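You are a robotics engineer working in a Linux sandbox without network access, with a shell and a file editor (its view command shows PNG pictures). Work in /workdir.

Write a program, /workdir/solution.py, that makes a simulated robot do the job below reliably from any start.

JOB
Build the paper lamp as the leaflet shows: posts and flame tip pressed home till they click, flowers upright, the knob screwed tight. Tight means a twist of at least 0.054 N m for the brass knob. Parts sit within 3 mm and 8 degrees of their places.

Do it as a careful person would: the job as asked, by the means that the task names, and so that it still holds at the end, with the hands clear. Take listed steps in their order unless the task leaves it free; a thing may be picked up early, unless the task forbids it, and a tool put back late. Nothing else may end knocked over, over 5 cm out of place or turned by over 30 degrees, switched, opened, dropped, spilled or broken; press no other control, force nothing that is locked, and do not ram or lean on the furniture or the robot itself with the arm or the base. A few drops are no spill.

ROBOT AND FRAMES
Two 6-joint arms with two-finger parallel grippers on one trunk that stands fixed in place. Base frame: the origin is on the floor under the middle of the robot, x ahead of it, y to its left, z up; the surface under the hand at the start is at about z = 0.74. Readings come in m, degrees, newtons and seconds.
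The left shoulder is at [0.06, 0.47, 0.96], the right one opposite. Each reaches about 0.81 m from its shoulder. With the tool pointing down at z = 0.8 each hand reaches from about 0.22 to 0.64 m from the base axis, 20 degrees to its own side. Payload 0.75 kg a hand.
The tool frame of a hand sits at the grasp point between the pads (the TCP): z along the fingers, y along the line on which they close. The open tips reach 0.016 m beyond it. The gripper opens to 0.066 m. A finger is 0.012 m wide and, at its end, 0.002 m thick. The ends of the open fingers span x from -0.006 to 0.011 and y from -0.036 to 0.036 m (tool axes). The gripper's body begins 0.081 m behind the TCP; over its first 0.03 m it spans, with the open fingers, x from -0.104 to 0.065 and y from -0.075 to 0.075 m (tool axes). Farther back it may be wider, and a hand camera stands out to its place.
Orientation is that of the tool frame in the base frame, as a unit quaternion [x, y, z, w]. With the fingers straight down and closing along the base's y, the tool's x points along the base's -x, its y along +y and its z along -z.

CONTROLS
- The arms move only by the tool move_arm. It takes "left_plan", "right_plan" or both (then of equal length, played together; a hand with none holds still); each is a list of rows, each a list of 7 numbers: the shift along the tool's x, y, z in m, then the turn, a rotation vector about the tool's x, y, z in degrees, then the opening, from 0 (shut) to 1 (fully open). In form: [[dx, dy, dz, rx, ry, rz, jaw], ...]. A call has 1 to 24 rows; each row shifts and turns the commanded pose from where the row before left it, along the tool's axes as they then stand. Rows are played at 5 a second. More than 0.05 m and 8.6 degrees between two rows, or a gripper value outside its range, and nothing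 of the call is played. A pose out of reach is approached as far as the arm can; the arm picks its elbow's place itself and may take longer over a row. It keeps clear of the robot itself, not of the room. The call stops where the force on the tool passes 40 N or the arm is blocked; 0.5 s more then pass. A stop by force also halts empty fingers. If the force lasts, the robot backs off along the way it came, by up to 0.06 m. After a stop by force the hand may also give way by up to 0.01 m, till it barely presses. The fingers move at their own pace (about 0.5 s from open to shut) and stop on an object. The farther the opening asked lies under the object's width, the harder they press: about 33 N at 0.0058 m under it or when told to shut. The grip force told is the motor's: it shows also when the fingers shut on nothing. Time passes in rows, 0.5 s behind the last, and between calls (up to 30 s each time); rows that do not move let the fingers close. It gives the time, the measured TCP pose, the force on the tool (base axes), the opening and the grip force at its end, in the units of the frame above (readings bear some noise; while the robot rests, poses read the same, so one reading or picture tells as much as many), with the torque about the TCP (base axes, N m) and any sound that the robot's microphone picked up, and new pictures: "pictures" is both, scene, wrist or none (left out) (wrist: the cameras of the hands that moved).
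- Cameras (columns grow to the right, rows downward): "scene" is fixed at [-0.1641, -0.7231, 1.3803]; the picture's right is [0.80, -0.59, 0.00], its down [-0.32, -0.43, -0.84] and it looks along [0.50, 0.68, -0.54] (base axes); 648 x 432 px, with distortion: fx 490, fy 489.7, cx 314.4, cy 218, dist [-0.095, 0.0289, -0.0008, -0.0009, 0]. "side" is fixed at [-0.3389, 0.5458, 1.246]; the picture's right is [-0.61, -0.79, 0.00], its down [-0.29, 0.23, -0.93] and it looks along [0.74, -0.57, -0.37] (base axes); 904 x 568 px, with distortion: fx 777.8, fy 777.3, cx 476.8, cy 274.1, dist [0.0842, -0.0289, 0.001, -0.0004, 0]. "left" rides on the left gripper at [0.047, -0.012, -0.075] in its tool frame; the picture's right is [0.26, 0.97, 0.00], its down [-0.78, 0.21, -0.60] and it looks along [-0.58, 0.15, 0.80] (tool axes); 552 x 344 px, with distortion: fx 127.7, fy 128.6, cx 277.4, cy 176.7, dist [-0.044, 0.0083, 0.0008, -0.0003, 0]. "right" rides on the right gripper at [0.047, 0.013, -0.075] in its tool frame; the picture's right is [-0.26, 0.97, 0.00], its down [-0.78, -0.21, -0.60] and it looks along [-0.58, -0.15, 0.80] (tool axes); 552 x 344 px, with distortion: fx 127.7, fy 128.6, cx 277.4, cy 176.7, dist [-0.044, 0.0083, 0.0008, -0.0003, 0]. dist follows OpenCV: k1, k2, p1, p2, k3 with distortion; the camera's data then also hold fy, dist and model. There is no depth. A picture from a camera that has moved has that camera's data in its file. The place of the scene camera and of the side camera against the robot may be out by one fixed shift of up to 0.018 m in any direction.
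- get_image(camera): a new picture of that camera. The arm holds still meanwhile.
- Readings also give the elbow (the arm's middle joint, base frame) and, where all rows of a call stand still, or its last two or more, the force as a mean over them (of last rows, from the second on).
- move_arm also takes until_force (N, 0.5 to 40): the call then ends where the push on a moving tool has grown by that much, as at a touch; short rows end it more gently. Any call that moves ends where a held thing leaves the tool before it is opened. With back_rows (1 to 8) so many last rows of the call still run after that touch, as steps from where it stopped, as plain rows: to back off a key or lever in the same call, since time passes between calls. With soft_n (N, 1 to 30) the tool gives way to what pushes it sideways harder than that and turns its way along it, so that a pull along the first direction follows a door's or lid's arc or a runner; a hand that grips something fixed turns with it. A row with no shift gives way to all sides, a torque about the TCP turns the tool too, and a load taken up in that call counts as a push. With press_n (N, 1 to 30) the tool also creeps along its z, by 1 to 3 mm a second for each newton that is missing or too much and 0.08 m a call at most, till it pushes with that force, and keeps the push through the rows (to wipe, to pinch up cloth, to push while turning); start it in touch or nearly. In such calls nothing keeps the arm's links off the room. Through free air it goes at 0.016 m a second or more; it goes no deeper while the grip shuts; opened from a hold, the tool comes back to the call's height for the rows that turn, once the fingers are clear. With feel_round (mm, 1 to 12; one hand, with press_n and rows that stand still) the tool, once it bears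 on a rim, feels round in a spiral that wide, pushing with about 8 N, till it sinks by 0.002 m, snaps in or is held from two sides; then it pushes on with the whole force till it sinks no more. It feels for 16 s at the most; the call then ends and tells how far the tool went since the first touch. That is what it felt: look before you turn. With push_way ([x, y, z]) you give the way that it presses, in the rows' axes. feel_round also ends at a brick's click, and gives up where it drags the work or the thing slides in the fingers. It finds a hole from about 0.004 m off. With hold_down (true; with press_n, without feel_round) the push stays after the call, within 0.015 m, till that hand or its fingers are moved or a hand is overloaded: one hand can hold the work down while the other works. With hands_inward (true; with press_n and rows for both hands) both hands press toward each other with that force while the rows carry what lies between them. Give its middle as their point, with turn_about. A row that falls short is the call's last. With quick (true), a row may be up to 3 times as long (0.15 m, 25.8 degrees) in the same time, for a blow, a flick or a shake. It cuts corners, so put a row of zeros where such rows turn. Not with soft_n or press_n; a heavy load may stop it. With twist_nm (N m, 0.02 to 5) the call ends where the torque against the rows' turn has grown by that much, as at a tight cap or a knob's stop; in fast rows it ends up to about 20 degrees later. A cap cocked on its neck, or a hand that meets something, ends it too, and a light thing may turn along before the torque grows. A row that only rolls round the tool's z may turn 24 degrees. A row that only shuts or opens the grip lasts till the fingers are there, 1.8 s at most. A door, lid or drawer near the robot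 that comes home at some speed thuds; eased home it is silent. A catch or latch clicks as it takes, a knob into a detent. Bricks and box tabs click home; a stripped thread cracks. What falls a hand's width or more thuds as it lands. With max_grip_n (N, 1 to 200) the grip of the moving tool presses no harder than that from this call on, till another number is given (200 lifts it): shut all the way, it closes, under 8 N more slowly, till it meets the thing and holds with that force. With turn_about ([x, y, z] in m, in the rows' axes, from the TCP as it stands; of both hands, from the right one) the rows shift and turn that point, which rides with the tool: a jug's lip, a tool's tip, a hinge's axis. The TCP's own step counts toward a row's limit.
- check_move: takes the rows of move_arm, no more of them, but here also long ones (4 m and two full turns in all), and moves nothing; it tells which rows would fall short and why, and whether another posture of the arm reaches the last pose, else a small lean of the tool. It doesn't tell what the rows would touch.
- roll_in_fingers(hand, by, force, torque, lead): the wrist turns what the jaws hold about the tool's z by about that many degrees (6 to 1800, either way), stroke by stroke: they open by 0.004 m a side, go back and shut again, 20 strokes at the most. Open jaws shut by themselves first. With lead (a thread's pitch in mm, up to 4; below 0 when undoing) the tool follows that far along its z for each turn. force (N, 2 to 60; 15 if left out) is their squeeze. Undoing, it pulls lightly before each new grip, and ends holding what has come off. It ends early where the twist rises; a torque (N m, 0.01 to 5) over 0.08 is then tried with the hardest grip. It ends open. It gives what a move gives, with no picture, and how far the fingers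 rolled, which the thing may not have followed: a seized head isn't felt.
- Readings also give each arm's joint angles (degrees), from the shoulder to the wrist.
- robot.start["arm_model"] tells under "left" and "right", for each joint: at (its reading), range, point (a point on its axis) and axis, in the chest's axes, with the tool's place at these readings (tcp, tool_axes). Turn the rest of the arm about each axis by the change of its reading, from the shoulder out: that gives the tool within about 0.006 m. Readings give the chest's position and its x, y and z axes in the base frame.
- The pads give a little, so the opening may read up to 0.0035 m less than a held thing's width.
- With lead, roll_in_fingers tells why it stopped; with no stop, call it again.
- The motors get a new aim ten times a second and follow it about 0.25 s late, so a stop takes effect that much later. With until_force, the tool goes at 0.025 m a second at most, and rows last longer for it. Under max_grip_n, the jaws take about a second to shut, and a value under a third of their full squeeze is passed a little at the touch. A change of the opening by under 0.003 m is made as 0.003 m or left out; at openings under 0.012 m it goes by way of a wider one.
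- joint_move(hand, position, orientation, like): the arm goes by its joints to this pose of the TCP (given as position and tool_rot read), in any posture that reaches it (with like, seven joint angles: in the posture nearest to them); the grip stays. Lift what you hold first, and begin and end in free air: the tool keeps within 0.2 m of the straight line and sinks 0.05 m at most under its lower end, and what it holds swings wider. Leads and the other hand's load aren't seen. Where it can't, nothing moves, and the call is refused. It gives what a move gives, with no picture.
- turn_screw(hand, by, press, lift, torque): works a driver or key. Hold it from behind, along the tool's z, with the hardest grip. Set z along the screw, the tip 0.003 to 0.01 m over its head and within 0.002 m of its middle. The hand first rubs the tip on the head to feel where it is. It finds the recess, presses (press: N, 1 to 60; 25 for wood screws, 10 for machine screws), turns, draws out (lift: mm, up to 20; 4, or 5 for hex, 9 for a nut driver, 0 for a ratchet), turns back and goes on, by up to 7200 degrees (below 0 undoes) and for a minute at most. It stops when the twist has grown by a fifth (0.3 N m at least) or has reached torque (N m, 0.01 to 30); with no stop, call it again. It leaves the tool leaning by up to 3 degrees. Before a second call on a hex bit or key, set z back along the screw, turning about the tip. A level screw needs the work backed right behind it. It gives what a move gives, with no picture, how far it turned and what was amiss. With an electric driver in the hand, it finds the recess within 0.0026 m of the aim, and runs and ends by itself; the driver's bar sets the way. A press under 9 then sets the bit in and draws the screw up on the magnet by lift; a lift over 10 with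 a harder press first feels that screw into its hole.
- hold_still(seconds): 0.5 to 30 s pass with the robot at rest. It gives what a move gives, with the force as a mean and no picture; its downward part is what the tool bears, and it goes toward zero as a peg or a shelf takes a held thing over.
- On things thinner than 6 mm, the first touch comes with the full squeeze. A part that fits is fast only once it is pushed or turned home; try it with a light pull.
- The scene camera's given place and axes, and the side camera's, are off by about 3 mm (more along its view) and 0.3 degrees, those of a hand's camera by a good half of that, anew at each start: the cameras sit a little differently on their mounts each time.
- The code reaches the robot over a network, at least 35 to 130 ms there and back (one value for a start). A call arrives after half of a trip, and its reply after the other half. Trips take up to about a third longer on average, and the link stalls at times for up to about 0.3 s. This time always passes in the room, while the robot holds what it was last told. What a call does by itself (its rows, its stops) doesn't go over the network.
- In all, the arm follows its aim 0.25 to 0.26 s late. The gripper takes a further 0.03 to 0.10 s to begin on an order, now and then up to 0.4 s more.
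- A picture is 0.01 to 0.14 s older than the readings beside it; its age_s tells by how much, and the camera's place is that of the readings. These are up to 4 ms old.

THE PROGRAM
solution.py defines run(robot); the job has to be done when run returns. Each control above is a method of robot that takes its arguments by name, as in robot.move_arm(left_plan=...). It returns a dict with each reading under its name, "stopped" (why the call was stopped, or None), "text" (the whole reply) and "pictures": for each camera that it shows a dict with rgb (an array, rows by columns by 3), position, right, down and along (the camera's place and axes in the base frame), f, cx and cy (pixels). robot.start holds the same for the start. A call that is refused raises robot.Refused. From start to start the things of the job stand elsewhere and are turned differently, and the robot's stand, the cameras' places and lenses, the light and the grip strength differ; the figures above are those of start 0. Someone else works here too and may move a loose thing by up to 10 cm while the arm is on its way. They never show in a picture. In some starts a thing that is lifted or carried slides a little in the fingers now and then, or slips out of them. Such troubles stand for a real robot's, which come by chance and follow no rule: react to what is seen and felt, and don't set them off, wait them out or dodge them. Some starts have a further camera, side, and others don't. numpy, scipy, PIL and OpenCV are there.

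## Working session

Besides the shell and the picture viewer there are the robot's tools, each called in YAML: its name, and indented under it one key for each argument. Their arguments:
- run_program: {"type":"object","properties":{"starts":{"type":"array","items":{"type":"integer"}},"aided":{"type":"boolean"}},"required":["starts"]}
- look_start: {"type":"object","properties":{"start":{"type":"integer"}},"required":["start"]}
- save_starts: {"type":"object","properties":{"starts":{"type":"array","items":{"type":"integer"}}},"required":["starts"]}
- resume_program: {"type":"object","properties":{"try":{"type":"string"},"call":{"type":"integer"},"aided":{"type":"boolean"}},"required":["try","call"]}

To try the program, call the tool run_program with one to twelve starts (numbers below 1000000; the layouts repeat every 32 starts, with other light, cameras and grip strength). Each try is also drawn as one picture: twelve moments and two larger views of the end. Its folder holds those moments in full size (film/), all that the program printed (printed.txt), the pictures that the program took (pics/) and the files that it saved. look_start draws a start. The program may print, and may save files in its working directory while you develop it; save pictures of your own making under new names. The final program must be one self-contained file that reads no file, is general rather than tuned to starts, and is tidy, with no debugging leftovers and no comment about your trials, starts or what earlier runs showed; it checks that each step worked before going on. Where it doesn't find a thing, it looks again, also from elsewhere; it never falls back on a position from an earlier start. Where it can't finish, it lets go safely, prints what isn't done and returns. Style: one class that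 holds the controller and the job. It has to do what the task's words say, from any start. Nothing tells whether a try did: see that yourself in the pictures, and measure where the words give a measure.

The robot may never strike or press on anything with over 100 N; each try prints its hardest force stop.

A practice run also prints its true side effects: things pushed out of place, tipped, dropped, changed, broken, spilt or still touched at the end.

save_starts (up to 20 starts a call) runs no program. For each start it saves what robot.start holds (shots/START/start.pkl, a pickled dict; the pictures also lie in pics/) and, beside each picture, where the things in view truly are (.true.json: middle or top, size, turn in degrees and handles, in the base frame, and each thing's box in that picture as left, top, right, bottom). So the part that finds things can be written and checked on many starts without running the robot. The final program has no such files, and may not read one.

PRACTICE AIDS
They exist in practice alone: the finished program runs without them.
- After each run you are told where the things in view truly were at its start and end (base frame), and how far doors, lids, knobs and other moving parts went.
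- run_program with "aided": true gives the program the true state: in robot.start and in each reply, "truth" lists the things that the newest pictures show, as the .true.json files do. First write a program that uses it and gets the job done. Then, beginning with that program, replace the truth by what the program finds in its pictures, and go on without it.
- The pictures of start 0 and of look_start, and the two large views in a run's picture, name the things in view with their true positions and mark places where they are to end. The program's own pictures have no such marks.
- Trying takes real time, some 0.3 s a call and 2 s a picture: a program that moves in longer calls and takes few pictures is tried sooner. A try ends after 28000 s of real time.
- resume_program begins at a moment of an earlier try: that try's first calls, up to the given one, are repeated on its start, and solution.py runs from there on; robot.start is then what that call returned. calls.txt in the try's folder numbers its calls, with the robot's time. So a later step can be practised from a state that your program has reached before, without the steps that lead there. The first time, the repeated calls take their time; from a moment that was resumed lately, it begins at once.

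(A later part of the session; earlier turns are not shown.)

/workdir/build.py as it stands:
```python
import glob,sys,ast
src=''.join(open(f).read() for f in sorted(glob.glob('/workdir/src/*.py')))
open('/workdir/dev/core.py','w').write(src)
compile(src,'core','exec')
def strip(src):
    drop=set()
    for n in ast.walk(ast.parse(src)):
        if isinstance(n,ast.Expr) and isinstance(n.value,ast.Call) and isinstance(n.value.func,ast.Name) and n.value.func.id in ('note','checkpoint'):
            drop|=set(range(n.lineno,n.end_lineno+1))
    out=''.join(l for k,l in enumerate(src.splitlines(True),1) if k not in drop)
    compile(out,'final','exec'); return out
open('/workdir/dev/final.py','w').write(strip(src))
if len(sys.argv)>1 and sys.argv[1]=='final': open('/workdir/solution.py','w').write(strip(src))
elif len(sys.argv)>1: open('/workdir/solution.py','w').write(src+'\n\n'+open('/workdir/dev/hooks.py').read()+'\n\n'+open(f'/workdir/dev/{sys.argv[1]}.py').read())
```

```bash
cd /workdir && python3 build.py final && sed -n 1,520p dev/final.py
```

```text
"""Builds the paper lamp of the leaflet with two soft-jointed arms.

The hand cameras find their true poses on the grid of the craft board, which
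calibrates the arms. Parts are found by fitting edge models to the pictures.
Each part is put in by the arm that reaches its seat best; the other arm hands
it over where that is needed, and watches the long parts go in.
"""
import contextlib
import functools
import itertools
from types import SimpleNamespace as Record

import cv2
import numpy as np
from scipy.spatial import ConvexHull
from scipy.spatial.distance import cdist
from scipy.spatial.transform import Rotation

rad, deg, norm = np.radians, np.degrees, np.linalg.norm
X, Y, Z = np.eye(3)

# The arms (m, rad, N m / rad).
SHOULDER = {"left": np.array([0.06, 0.47, 0.96]), "right": np.array([0.06, -0.47, 0.96])}
MIRROR = {"left": -1.0, "right": 1.0}
UPPER_ARM, FOREARM, HAND = 0.30585, 0.3, 0.1997
ELBOW_BEND = np.arctan2(0.05955, 0.3)
JOINT_LOW = rad([-170, -100, 22, -170, -100, -170])
JOINT_HIGH = rad([170, 68, 170, 170, 120, 170])
STIFFNESS = np.array([43.0, 265.0, 227.0, 78.0, 37.0, 10.4])
LINK_WEIGHTS = 9.81 * np.array([0.8, 0.85, 0.9])
SAG = rad([0.0, -0.138, -0.108, -0.556, -0.357, 0.0])
DEAD_BAND = rad([0.146, 0.177, 0.43, 0.176, 0.207, 0.184])
BAND_GROWTH = rad([0.0, 0.086, 0.0, 0.1, 0.04, 0.0])
FULL_OPENING = 0.066
PADS = np.array([0.004, 0.0, 0.011])  # where the fingers bear on a part, in the tool frame
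MODEL_SCATTER = np.diag(np.r_[[0.0006] * 3, rad([0.15] * 3)] ** 2)

# A finger, from its inner tip's plane outward: two convex bodies and its outline as the hand camera sees it.
FINGER_BODIES = [1e-3 * np.array(corners) for corners in (
    [(x, y, 16) for x in (-0.6, 9.3) for y in (0, 1.6)]
    + [(20.4, 21, -35), (23, 5, -40), (-23.7, 6.3, -50), (-20, 6, -59), (-22, 25, -59), (24, 25, -59)],
    [(x, y, z) for x, z in ((22, -42), (28.5, -47.5), (31, -54), (20, -82), (-20, -82), (-20, -58)) for y in (5.5, 26)])]
FINGER_OUTLINE = 1e-3 * np.array([[(-2.4, 0.5, 10.7), (-22.5, 6.0, -46.7)], [(2, 0, 16), (7, 0, 16)],
                                  [(9.6, 2.2, 14.5), (14.3, 10.3, -7)]])

# The board's frame has the base frame's axes and heights; its origin is under the lamp base's place on the mat.
DESK_Z, MAT_Z, GRID = 0.74, 0.748, 0.02
MAT_MIDDLE, MAT_HALF = np.array([-0.035, 0.0]), np.array([0.12, 0.44])
DESK_EDGE = -0.19
BLOOM = 0.3  # how far, in pixels, bright areas may spread over their edges
SURVEY = {"right": [(-0.07, -0.1), (-0.06, -0.3), (-0.03, -0.4), (-0.02, -0.15), (-0.1, 0.0)],
          "left": [(-0.1, 0.15), (-0.1, 0.33), (0.0, 0.36), (-0.1, 0.2), (-0.1, 0.03)]}


# Poses are 4 x 4 matrices; a twist is a shift and a rotation vector.

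def pose(position=(0, 0, 0), rotation=np.eye(3)):
    out = np.eye(4)
    out[:3, :3], out[:3, 3] = rotation, position
    return out


def inverse(a):
    return pose(-a[:3, :3].T @ a[:3, 3], a[:3, :3].T)


def apply(a, points):
    return np.asarray(points, float) @ a[:3, :3].T + a[:3, 3]


def turn(vector):
    angle = norm(vector)
    if angle < 1e-12:
        return np.eye(3)
    x, y, z = np.asarray(vector) / angle
    k = np.array([[0, -z, y], [z, 0, -x], [-y, x, 0]])
    return np.eye(3) + np.sin(angle) * k + (1 - np.cos(angle)) * k @ k


def unit(v):
    return v / norm(v, axis=-1, keepdims=True)


def wrap(angle, period=2 * np.pi):
    return (angle + period / 2) % period - period / 2


def twisted(a, twist):
    """The pose shifted, and turned about its own origin, in base axes."""
    return pose(a[:3, 3] + twist[:3], turn(twist[3:]) @ a[:3, :3])


def twist_between(a, b):
    return np.r_[b[:3, 3] - a[:3, 3], Rotation.from_matrix(b[:3, :3] @ a[:3, :3].T).as_rotvec()]


def shifted(a, shift):
    return pose(a[:3, 3] + shift, a[:3, :3])


def heading(a):
    return np.arctan2(a[1, 0], a[0, 0])


def tool_pose(position, azimuth=0.0, tilt=0.0):
    """Fingers down, then tilted toward the azimuth (degrees); the camera trails."""
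    return pose(position, turn(Z * rad(azimuth)) @ turn(-Y * rad(tilt)) @ np.diag([-1.0, 1.0, -1.0]))


def chain(side, q):
    """The tool's pose, the joints' axes and a point on each axis."""
    s, shoulder = MIRROR[side], SHOULDER[side]
    waist = turn(Z * s * q[0])
    elbow = shoulder + waist @ turn(Y * (q[1] + ELBOW_BEND))[:, 2] * UPPER_ARM
    fore = waist @ turn(Y * (q[1] + q[2]))
    wrist = elbow + fore[:, 2] * FOREARM
    rolled = fore @ turn(Z * s * q[3])
    tool = rolled @ turn(Y * q[4]) @ turn(Z * s * q[5])
    axes = np.array([s * Z, waist[:, 1], waist[:, 1], s * fore[:, 2], rolled[:, 1], s * tool[:, 2]])
    return pose(wrist + tool[:, 2] * HAND, tool), axes, np.array([shoulder, shoulder, elbow, wrist, wrist, wrist])


def jacobian(side, q, point=None):
    tool, axes, origins = chain(side, q)
    point = tool[:3, 3] if point is None else point
    return np.vstack([np.cross(axes, point - origins).T, axes.T])


def joints_for(side, tool):
    """The elbow-up joint angles for a tool pose, or None where it is out of reach."""
    s = MIRROR[side]
    wrist = tool[:3, 3] - tool[:3, 2] * HAND - SHOULDER[side]
    reach = norm(wrist)
    if not 0.1 < reach < UPPER_ARM + FOREARM - 1e-4:
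        return None
    azimuth, slope = np.arctan2(wrist[1], wrist[0]), np.arctan2(norm(wrist[:2]), wrist[2])
    upper = slope - np.arccos((UPPER_ARM ** 2 + reach ** 2 - FOREARM ** 2) / (2 * UPPER_ARM * reach))
    fore = slope + np.arccos((FOREARM ** 2 + reach ** 2 - UPPER_ARM ** 2) / (2 * FOREARM * reach))
    m = (turn(Z * azimuth) @ turn(Y * fore)).T @ tool[:3, :3]
    return np.array([s * azimuth, upper - ELBOW_BEND, fore - upper + ELBOW_BEND, s * np.arctan2(m[1, 2], m[0, 2]),
                     np.arccos(np.clip(m[2, 2], -1, 1)), s * np.arctan2(m[2, 1], -m[2, 0])])


def joints_near(side, q, tool, trust):
    """Joint angles q, refined by a reading of the tool's pose that has this trust per m and per rad."""
    weight = np.repeat(trust, 3)
    for _ in range(2):
        slope, miss = jacobian(side, q) * weight[:, None], twist_between(chain(side, q)[0], tool) * weight
        q = q + np.linalg.solve(slope.T @ slope + np.eye(6) * 1e6, slope.T @ miss)
    return q


def dead_band(side, q):
    """The middle and the half width of the lead that each joint needs; both grow with the weight it bears."""
    tool, axes, origins = chain(side, q)
    centres = [(origins[0] + origins[2]) / 2, (origins[2] + origins[3]) / 2, origins[3] + 0.09 * tool[:3, 2]]
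    load = np.zeros(6)
    for centre, weight, count in zip(centres, LINK_WEIGHTS, (2, 4, 6)):
        load[:count] += (axes * np.cross(centre - origins, -Z * weight)).sum(1)[:count]
    return SAG * load, DEAD_BAND + BAND_GROWTH * np.abs(load)


@functools.lru_cache(None)
def hand_spheres(opening):
    """Rows of centre and radius that fill the hand, in its tool frame, with a margin that grows toward the wrist."""
    along = np.linspace(0, 1, 13)[:, None] ** 1.7
    finger = np.vstack([np.array([tip, 1.2, 14.8, 1.4]) * (1 - along) + np.array([root, 15.5, -55, 10.5]) * along
                        for tip, root in ((0.6, -13), (8.1, 21))] + [(-8, 16, -72, 13), (8, 16, -72, 13)])
    finger[:, 1] += 500 * opening
    body = [np.linspace((x, -64, -90, 14), (x, 64, -90, 14), 9) for x in (-9, 13)]
    body += [[(54, y, -82, 17), (40, y, -98, 14), (-88, y, -118, 24), (-60, y, -118, 24)] for y in (-10, 10)]
    body.append(np.linspace((0, 0, -122, 34), (0, 0, -200, 38), 4))
    balls = 1e-3 * np.vstack([finger, finger * [1, -1, 1, 1], *body])
    balls[:, 3] += 0.04 * (0.015 - balls[:, 2])
    return balls


# A view is a picture with its lens and the camera's pose.

def make_view(picture):
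    u, _, vt = np.linalg.svd(np.c_[picture["right"], picture["down"], picture["along"]])
    rgb = np.asarray(picture["rgb"], np.float32)
    return Record(rgb=rgb, soft=cv2.GaussianBlur(rgb, (0, 0), 0.6) + 14, pose=pose(picture["position"], u @ vt),
                  focal=np.array([picture["f"], picture.get("fy", picture["f"])]),
                  centre=np.array([picture["cx"], picture["cy"]]), lens=np.array(picture.get("dist", [0.0] * 5), float),
                  size=np.array(rgb.shape[1::-1]), free=np.ones(rgb.shape[:2], np.float32), blockers=[],
                  grey=np.full(3, 128.0))


def distort(lens, xy):
    k1, k2, p1, p2, k3 = lens
    x, y = xy[..., 0], xy[..., 1]
    r = x * x + y * y
    gain = 1 + r * (k1 + r * (k2 + r * k3))
    return np.stack([x * gain + 2 * p1 * x * y + p2 * (r + 2 * x * x),
                     y * gain + 2 * p2 * x * y + p1 * (r + 2 * y * y)], -1)


def project(view, points, camera=None):
    local = apply(inverse(view.pose if camera is None else camera), points)
    xy = local[..., :2] / np.maximum(local[..., 2:], 1e-4)
    limit = 1.25 * norm(view.size / 2 / view.focal)
    xy = xy * np.minimum(1, limit / np.maximum(norm(xy, axis=-1, keepdims=True), 1e-9))
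    return distort(view.lens, xy) * view.focal + view.centre


def rays(view, pixels):
    """Unit rays in the camera's axes."""
    goal = (np.asarray(pixels, float) - view.centre) / view.focal
    xy = goal.copy()
    for _ in range(16):
        xy += 0.6 * (goal - distort(view.lens, xy))
    return unit(np.concatenate([xy, np.ones_like(xy[..., :1])], -1))


def at_height(camera, directions, height):
    world = directions @ camera[:3, :3].T
    return camera[:3, 3] + world * (height - camera[2, 3]) / np.minimum(world[..., 2:], -1e-3)


def sample(image, pixels, border=cv2.BORDER_REPLICATE):
    flat = np.asarray(pixels, np.float32).reshape(-1, 2)
    grid = np.pad(flat, ((0, -len(flat) % 512 + 512), (0, 0))).reshape(-1, 512, 2)
    out = cv2.remap(image, grid[..., 0], grid[..., 1], cv2.INTER_LINEAR, borderMode=border)
    return out.reshape(-1, *image.shape[2:])[:len(flat)].reshape(*np.shape(pixels)[:-1], *image.shape[2:])


def in_sight(view, pixels):
    return sample(view.free, pixels, cv2.BORDER_CONSTANT) > 0.99


def past_fingers(view, eye, opening):
    """The mask of the pixels that a hand's own fingers leave free; eye is the camera in the tool frame."""
    pixels = np.stack(np.meshgrid(*(np.arange(0.5, size, 2) for size in view.size)), -1)
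    ways = (rays(view, pixels) @ eye[:3, :3].T).astype(np.float32)
    free = ways[..., 2] > 0.03
    for corners, side in itertools.product(FINGER_BODIES, (-1, 1)):
        planes = ConvexHull((corners + Y * opening / 2) * [1, side, 1]).equations
        rate = ways @ planes[:, :3].T.astype(np.float32)
        reach = (0.0007 - planes[:, 3] - planes[:, :3] @ eye[:3, 3]) / np.where(rate == 0, 1e-9, rate)
        free &= np.where(rate < 0, reach, 0).max(-1) > np.where(rate > 0, reach, 1).min(-1)
    return cv2.resize(free.astype(np.float32), tuple(view.size))


def grid_marks(view):
    """Points on thin pale lines: their rays, the normals of the lines' planes, a pixel's angle."""
    smooth = cv2.GaussianBlur(np.log(view.rgb.mean(2) + 12), (0, 0), 1.1)
    gx, gy, xx, yy, xy = (cv2.Sobel(smooth, cv2.CV_32F, a, b) / c
                          for a, b, c in ((1, 0, 8), (0, 1, 8), (2, 0, 4), (0, 2, 4), (1, 1, 4)))
    mean, spread = (xx + yy) / 2, np.hypot((xx - yy) / 2, xy)
    crest = mean - spread
    colour = cv2.GaussianBlur(view.rgb, (0, 0), 1.5)
    found = (crest < -0.004) & (np.abs(mean + spread) < -0.45 * crest) & (colour.mean(2) > 35)
    found &= (np.ptp(colour, axis=2) < 0.25 * (colour.max(2) + 8)) & (view.free > 0.99)
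    found[:3] = found[-3:] = found[:, :3] = found[:, -3:] = False
    row, column = np.nonzero(found)
    skew, stretch = (cv2.GaussianBlur(a * (crest < 0), (0, 0), 1.5)[found] for a in (xy, xx - yy))
    angle = 0.5 * np.arctan2(-2 * skew, -stretch)
    across = np.c_[np.cos(angle), np.sin(angle)]
    step = across * (-(np.c_[gx[found], gy[found]] * across).sum(1) / crest[found])[:, None]
    near = (np.abs(step) < 0.6).all(1)
    pixels, across = (np.c_[column, row] + step)[near], across[near]
    ray = rays(view, pixels)
    normal = unit(np.cross(ray, rays(view, pixels + across[:, ::-1] * [1, -1])))
    return Record(ray=ray, normal=normal, pixel=np.abs((rays(view, pixels + across) * normal).sum(1)))


def over_mat(marks, camera, margin):
    place = at_height(camera, marks.ray, MAT_Z)[:, :2] - MAT_MIDDLE
    return (np.abs(place) < MAT_HALF + margin).all(1) & (marks.ray @ camera[2, :3] < -0.2)


def grid_guesses(marks, camera, pivot, span):
    """Camera poses, turned about the pivot by up to span degrees, in which the marks repeat like the grid."""
    normal, ray = marks.normal @ camera[:3, :3].T, marks.ray @ camera[:3, :3].T
    use = over_mat(marks, camera, 0.03) & (np.abs(normal[:, :2]).min(1) < 0.25) & (ray[:, 2] < -0.45)
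    use = np.nonzero(use)[0][::max(1, use.sum() // 1200)]
    if len(use) < 30:
        return []
    family = np.abs(normal[use, 0]) < np.abs(normal[use, 1])
    steps = rad(np.linspace(-span, span, 2 * int(np.ceil(span / 1.6)) + 1))
    tries = np.array(list(itertools.product(steps, repeat=3)))
    turns = Rotation.from_rotvec(tries[norm(tries, axis=1) <= 1.15 * rad(span)]).as_matrix()
    places = pivot + turns @ (camera[:3, 3] - pivot)
    turned = np.einsum("gij,nj->gni", turns, ray[use])
    bins, extent, spectra = 2048, 12.0, []
    for axis in (0, 1):
        part = turned[:, family == axis]
        index = np.round(part[..., axis] / -part[..., 2] / extent * bins).astype(int) % bins
        counts = np.bincount((index + bins * np.arange(len(turns))[:, None]).ravel(), minlength=bins * len(turns))
        spectra.append(np.fft.rfft(counts.reshape(-1, bins), axis=1)[:, :400])
    heights = MAT_Z + np.arange(400) / extent * GRID
    score = (np.abs(spectra[0]) + np.abs(spectra[1])) * (np.abs(heights - places[:, 2:]) < 0.002 * span + 0.004)
    guesses = []
    for g in np.argsort(-score.max(1))[:3]:
        k = score[g].argmax()
        place = MAT_MIDDLE + np.angle([spectra[0][g, k], spectra[1][g, k]]) / (2 * np.pi) * GRID
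        place = places[g, :2] + wrap(place - places[g, :2], GRID)
        guesses.append(pose([*place, heights[k]], turns[g] @ camera[:3, :3]))
    return guesses


def fit_grid(marks, camera, prior=None, scales=(2.5, 1.5, 1.0, 0.7, 0.5, 0.4, 0.4)):
    """Refines a camera pose on the grid; prior is a pose and its information matrix."""
    mean, weight = prior or (camera, np.diag([1e2] * 3 + [1.0] * 3))
    for scale in scales:
        normal = marks.normal @ camera[:3, :3].T
        use = over_mat(marks, camera, -0.006) & (np.abs(normal[:, :2]).min(1) < 0.12)
        axis = (np.abs(normal[use, 0]) < np.abs(normal[use, 1])).astype(int)
        each, eye = np.arange(len(axis)), camera[:3, 3]
        ray, point = marks.ray[use] @ camera[:3, :3].T, at_height(camera, marks.ray[use], MAT_Z)
        to_line = np.zeros((len(axis), 3))
        to_line[each, axis] = point[each, axis] - wrap(point[each, axis] - MAT_MIDDLE[axis], GRID) - eye[axis]
        to_line[:, 2] = MAT_Z - eye[2]
        plane = np.cross(np.eye(3)[1 - axis], unit(to_line)) / marks.pixel[use, None]
        error, slope = (plane * ray).sum(1), np.c_[plane / norm(point - eye, axis=1)[:, None], np.cross(ray, plane)]
        resolved = GRID * np.abs(slope[each, axis]) > 3.5
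        trust = 0.5 * resolved / (1 + (error / scale) ** 2) ** 2
        information = slope.T @ (slope * trust[:, None])
        pull = weight @ twist_between(camera, mean) - slope.T @ (trust * error)
        camera = twisted(camera, np.linalg.solve(information + weight, pull))
    hits = (np.abs(error) < 0.7) & resolved
    return Record(pose=camera, hits=int(hits.sum()), share=hits.sum() / max(resolved.sum(), 1), points=point[hits],
                  information=information)


# A shape is a set of blocks (boxes or upright cylinders) less its holes, with its edges.

def box(x, y, z, at=(0, 0)):
    return Record(low=np.array([x[0] + at[0], y[0] + at[1], z[0]]), round=False,
                  high=np.array([x[1] + at[0], y[1] + at[1], z[1]]))


def prism(width, z, at=(0, 0)):
    return box((-width / 2, width / 2), (-width / 2, width / 2), z, at)


def cylinder(width, z):
    block = prism(width, z)
    block.round = True
    return block


def contains(blocks, points):
    inside = np.zeros(points.shape[:-1], bool)
    for block in blocks:
        within = ((points > block.low) & (points < block.high)).all(-1)
        inside |= within & (norm(points[..., :2], axis=-1) < block.high[0]) if block.round else within
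    return inside


def make_shape(solids, holes=(), profile=(), gap=0.002, warm=True):
    """Edges are the boxes' creases, and the outline of a (radius, height) profile turned about z."""
    points, tangents = [np.zeros((0, 3))], [np.zeros((0, 3))]
    boxes = [b for b in (*solids, *holes) if not b.round]
    for axis in range(3):
        a, b = (axis + 1) % 3, (axis + 2) % 3
        corners = itertools.product(*({c for block in boxes for c in (block.low[k], block.high[k])} for k in (a, b)))
        cuts = sorted({c for block in boxes for c in (block.low[axis], block.high[axis])})
        counts = [(p, q, max(1, round((q - p) / gap))) for p, q in zip(cuts, cuts[1:]) if q - p > 0.4 * gap]
        along = np.array([p + (q - p) * (i + 0.5) / n for p, q, n in counts for i in range(n)])
        for corner in corners:
            line = np.zeros((len(along), 3))
            line[:, axis], line[:, [a, b]] = along, corner
            around = line[:, None] + 1e-5 * np.array(
                [i * np.eye(3)[a] + j * np.eye(3)[b] for i in (-1, 1) for j in (-1, 1)])
            filled = contains([s for s in solids if not s.round], around) & ~contains(holes, around)
            points.append(line[filled.sum(1) % 2 == 1])
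            tangents.append(np.tile(np.eye(3)[axis], (len(points[-1]), 1)))
    profile = np.array(profile, float).reshape(-1, 2)
    steps = unit(np.diff(profile, axis=0))
    for (radius, height), before, after in zip(profile[1:], steps, steps[1:]):
        if before @ after < 0.6:
            angle = np.linspace(0, 2 * np.pi, int(2 * np.pi * radius / gap) + 4, endpoint=False)
            points.append(np.c_[radius * np.cos(angle), radius * np.sin(angle), np.full_like(angle, height)])
            tangents.append(np.c_[-np.sin(angle), np.cos(angle), 0 * angle])
    flanks = [(*(p + (q - p) * (i + 0.5) / n), *step) for p, q, step in zip(profile, profile[1:], steps)
              if abs(step[1]) > 0.1 for n in [max(1, round(norm(q - p) / gap))] for i in range(n)]
    low, high = np.min([s.low for s in solids], 0), np.max([s.high for s in solids], 0)
    skin = [(r * np.cos(a), r * np.sin(a), h) for r, h in profile for a in rad(np.arange(0, 360, 30))]
    for block in (s for s in solids if not s.round):
        grid = np.array(list(itertools.product(*(np.linspace(p, q, int((q - p) / 0.02) + 2)
                                                 for p, q in zip(block.low, block.high)))))
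        skin += list(grid[((grid == block.low) | (grid == block.high)).any(1)])
    return Record(solids=list(solids), holes=list(holes), points=np.vstack(points), tangents=np.vstack(tangents),
                  flanks=np.array(flanks).reshape(-1, 4), low=low, high=high, middle=(low + high) / 2, warm=warm,
                  skin=np.array(skin))


def outline(shape, eye):
    """Edge points and their directions as seen from the eye, all in the shape's frame."""
    radius, height, outward, upward = shape.flanks.T
    cosine = (radius - outward / upward * (height - eye[2])) / max(norm(eye[:2]), 1e-6)
    radius, height, outward, upward, cosine = (np.tile(a[np.abs(cosine) < 1], 2)
                                               for a in (radius, height, outward, upward, cosine))
    angle = np.arctan2(eye[1], eye[0]) + np.arccos(cosine) * np.repeat([1, -1], len(cosine) // 2)
    c, s = np.cos(angle), np.sin(angle)
    return (np.vstack([shape.points, np.c_[radius * c, radius * s, height]]),
            np.vstack([shape.tangents, np.c_[outward * c, outward * s, upward]]))


def passage(block, eye, steps, grow):
    """Where the lines eye + t * step enter and leave a block."""
    steps = np.where(np.abs(steps) < 1e-9, 1e-9, steps)
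    near, far = (block.low - grow - eye) / steps, (block.high + grow - eye) / steps
    enter, leave = np.minimum(near, far).max(1), np.maximum(near, far).min(1)
    if block.round:
        a, b = (steps[:, :2] ** 2).sum(1), steps[:, :2] @ eye[:2]
        root = np.sqrt(np.maximum(b * b - a * (eye[:2] @ eye[:2] - (block.high[0] + grow) ** 2), 0))
        enter, leave = np.maximum(enter, (-b - root) / a), np.minimum(leave, (-b + root) / a)
    return enter, leave


def hidden(shape, eye, points, grow=-2e-5):
    """Which points the shape hides from the eye."""
    steps = points - eye
    out = np.zeros(len(points), bool)
    enter, leave = passage(Record(low=shape.low, high=shape.high, round=False), eye, steps, grow)
    some = np.nonzero(np.maximum(enter, 0) < np.minimum(leave, 1))[0]
    if len(some):
        holes = [passage(hole, eye, steps[some], -grow) for hole in shape.holes]
        for solid in shape.solids:
            enter, leave = passage(solid, eye, steps[some], grow)
            enter, leave = np.maximum(enter, 0), np.minimum(leave, 1)
            blocked = enter < leave
            for first, last in holes:
                blocked &= (first > enter) | (last < leave)
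            out[some] |= blocked
    return out


def distance(shape, points):
    """How far points lie outside a shape's solids."""
    nearest = np.inf
    for block in shape.solids:
        local = points - (block.low + block.high) / 2
        over = np.abs(local) - (block.high - block.low) / 2
        if block.round:
            over = np.stack([norm(local[..., :2], axis=-1) - block.high[0], over[..., 2]], -1)
        nearest = np.minimum(nearest, norm(np.maximum(over, 0), axis=-1) + np.minimum(over.max(-1), 0))
    return nearest


def unblocked(view, points, things):
    """Which points are in the picture and behind none of the things."""
    seen = in_sight(view, project(view, points))
    for thing in things:
        local = inverse(thing.pose)
        seen &= ~hidden(thing.shape, apply(local, view.pose[:3, 3]), apply(local, points), thing.grow)
    return seen


def visible_edges(view, group):
    """The edge points of a group of things that a view shows: places, directions, whether on warm wood."""
    names = [thing.name for thing in group]
    others, found = [thing for thing in view.blockers if thing.name not in names], []
    for thing in group:
        eye = apply(inverse(thing.pose), view.pose[:3, 3])
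        points, tangents = outline(thing.shape, eye)
        seen = ~hidden(thing.shape, eye, points)
        points, tangents = apply(thing.pose, points[seen]), tangents[seen] @ thing.pose[:3, :3].T
        seen = unblocked(view, points, others + [other for other in group if other is not thing])
        found.append((points[seen], tangents[seen], np.full(seen.sum(), thing.shape.warm)))
    return [np.concatenate(column) for column in zip(*found)]


def edge_profiles(view, points, tangents, warm, pivot, reach):
    """For each edge point: how a twist about the pivot moves it, and the picture's edge strength across it."""
    pixels = project(view, points)
    gain = np.stack([(project(view, points + 1e-5 * axis) - pixels) / 1e-5 for axis in np.eye(3)], -1)
    along = np.einsum("nij,nj->ni", gain, tangents)
    length = np.maximum(norm(along, axis=1), 1e-9)
    along /= length[:, None]
    across = along[:, ::-1] * [1, -1]
    shift = np.einsum("ni,nij->nj", across, gain)
    line = pixels[:, None] + across[:, None] * np.arange(-reach - 1.5, reach + 1.6, 0.5)[:, None]
    colour = sum(sample(view.soft, line + k * along[:, None]) for k in (-1, 0, 1)) / 3
    slope = (colour[:, 4:-2] - colour[:, 2:-4]) * 2 / (colour[:, 6:] + colour[:, :-6])
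    grey = slope.mean(-1)
    strength = np.sqrt(grey ** 2 + 1.5 * ((slope - grey[..., None]) ** 2).sum(-1))
    warmth = np.log(colour[..., 0] / colour[..., 2] * view.grey[2] / view.grey[0])
    gate = np.where(warm[:, None], np.clip((np.maximum(warmth[:, 6:], warmth[:, :-6]) - 0.1) / 0.12, 0.1, 1), 1)
    gate = gate * in_sight(view, line[:, 3:-3])
    return Record(slope=np.c_[shift, np.cross(points - pivot, shift)], strength=strength, sign=np.sign(grey),
                  step=norm(colour[:, 4:-2] - colour[:, 2:-4], axis=-1), score=gate * strength / (strength + 0.06),
                  weight=np.minimum(length * 0.001, 1))


def edge_evidence(view, camera, group):
    """How many more edges a view shows right on a group's outlines than beside them, for a pose of the camera."""
    view = Record(**{**vars(view), "pose": camera})
    points, tangents, warm = visible_edges(view, group)
    if len(points) < 8:
        return 0.0
    edges = edge_profiles(view, points, tangents, np.zeros_like(warm), np.zeros(3), 4)
    middle = edges.score.shape[1] // 2
    return edges.weight @ (edges.score[:, middle - 1:middle + 2].mean(1) - edges.score.mean(1))


def nearest_edges(edges, width):
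    """The offset in pixels of the likeliest edge on each profile, its score, and its brighter side."""
    s = edges.step
    offsets = (np.arange(s.shape[1]) - s.shape[1] // 2) * 0.5
    merit = (edges.score * np.sqrt(edges.strength) * np.exp(-0.5 * (offsets / width) ** 2))[:, 1:-1]
    merit = merit * (s[:, 1:-1] >= s[:, :-2]) * (s[:, 1:-1] > s[:, 2:])
    each, k = np.arange(len(s)), merit.argmax(1) + 1
    left, middle, right = s[each, k - 1], s[each, k], s[each, k + 1]
    fine = np.clip(0.25 * (left - right) / np.minimum(left - 2 * middle + right, -1e-9), -0.25, 0.25)
    return offsets[k] + fine, edges.score[each, k] * (merit.max(1) > 0), edges.sign[each, k]


def best_shift(edges, slope):
    """A random search, from coarse to fine, for the amounts that lay the profiles' middles on edges."""
    every = max(1, len(slope) // 400)
    score = (edges.score * edges.weight[:, None])[::every].astype(np.float32)
    slope, rng, size = slope[::every].astype(np.float32), np.random.default_rng(0), slope.shape[1]
    tries, spread = np.vstack([np.zeros(size), rng.normal(size=(2000, size))]), 1.0
    for blur in (3.0, 2.0, 1.2, 0.8, 0.5):
        table = cv2.GaussianBlur(score, (15, 1), blur)
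        table -= table.mean(1, keepdims=True)
```

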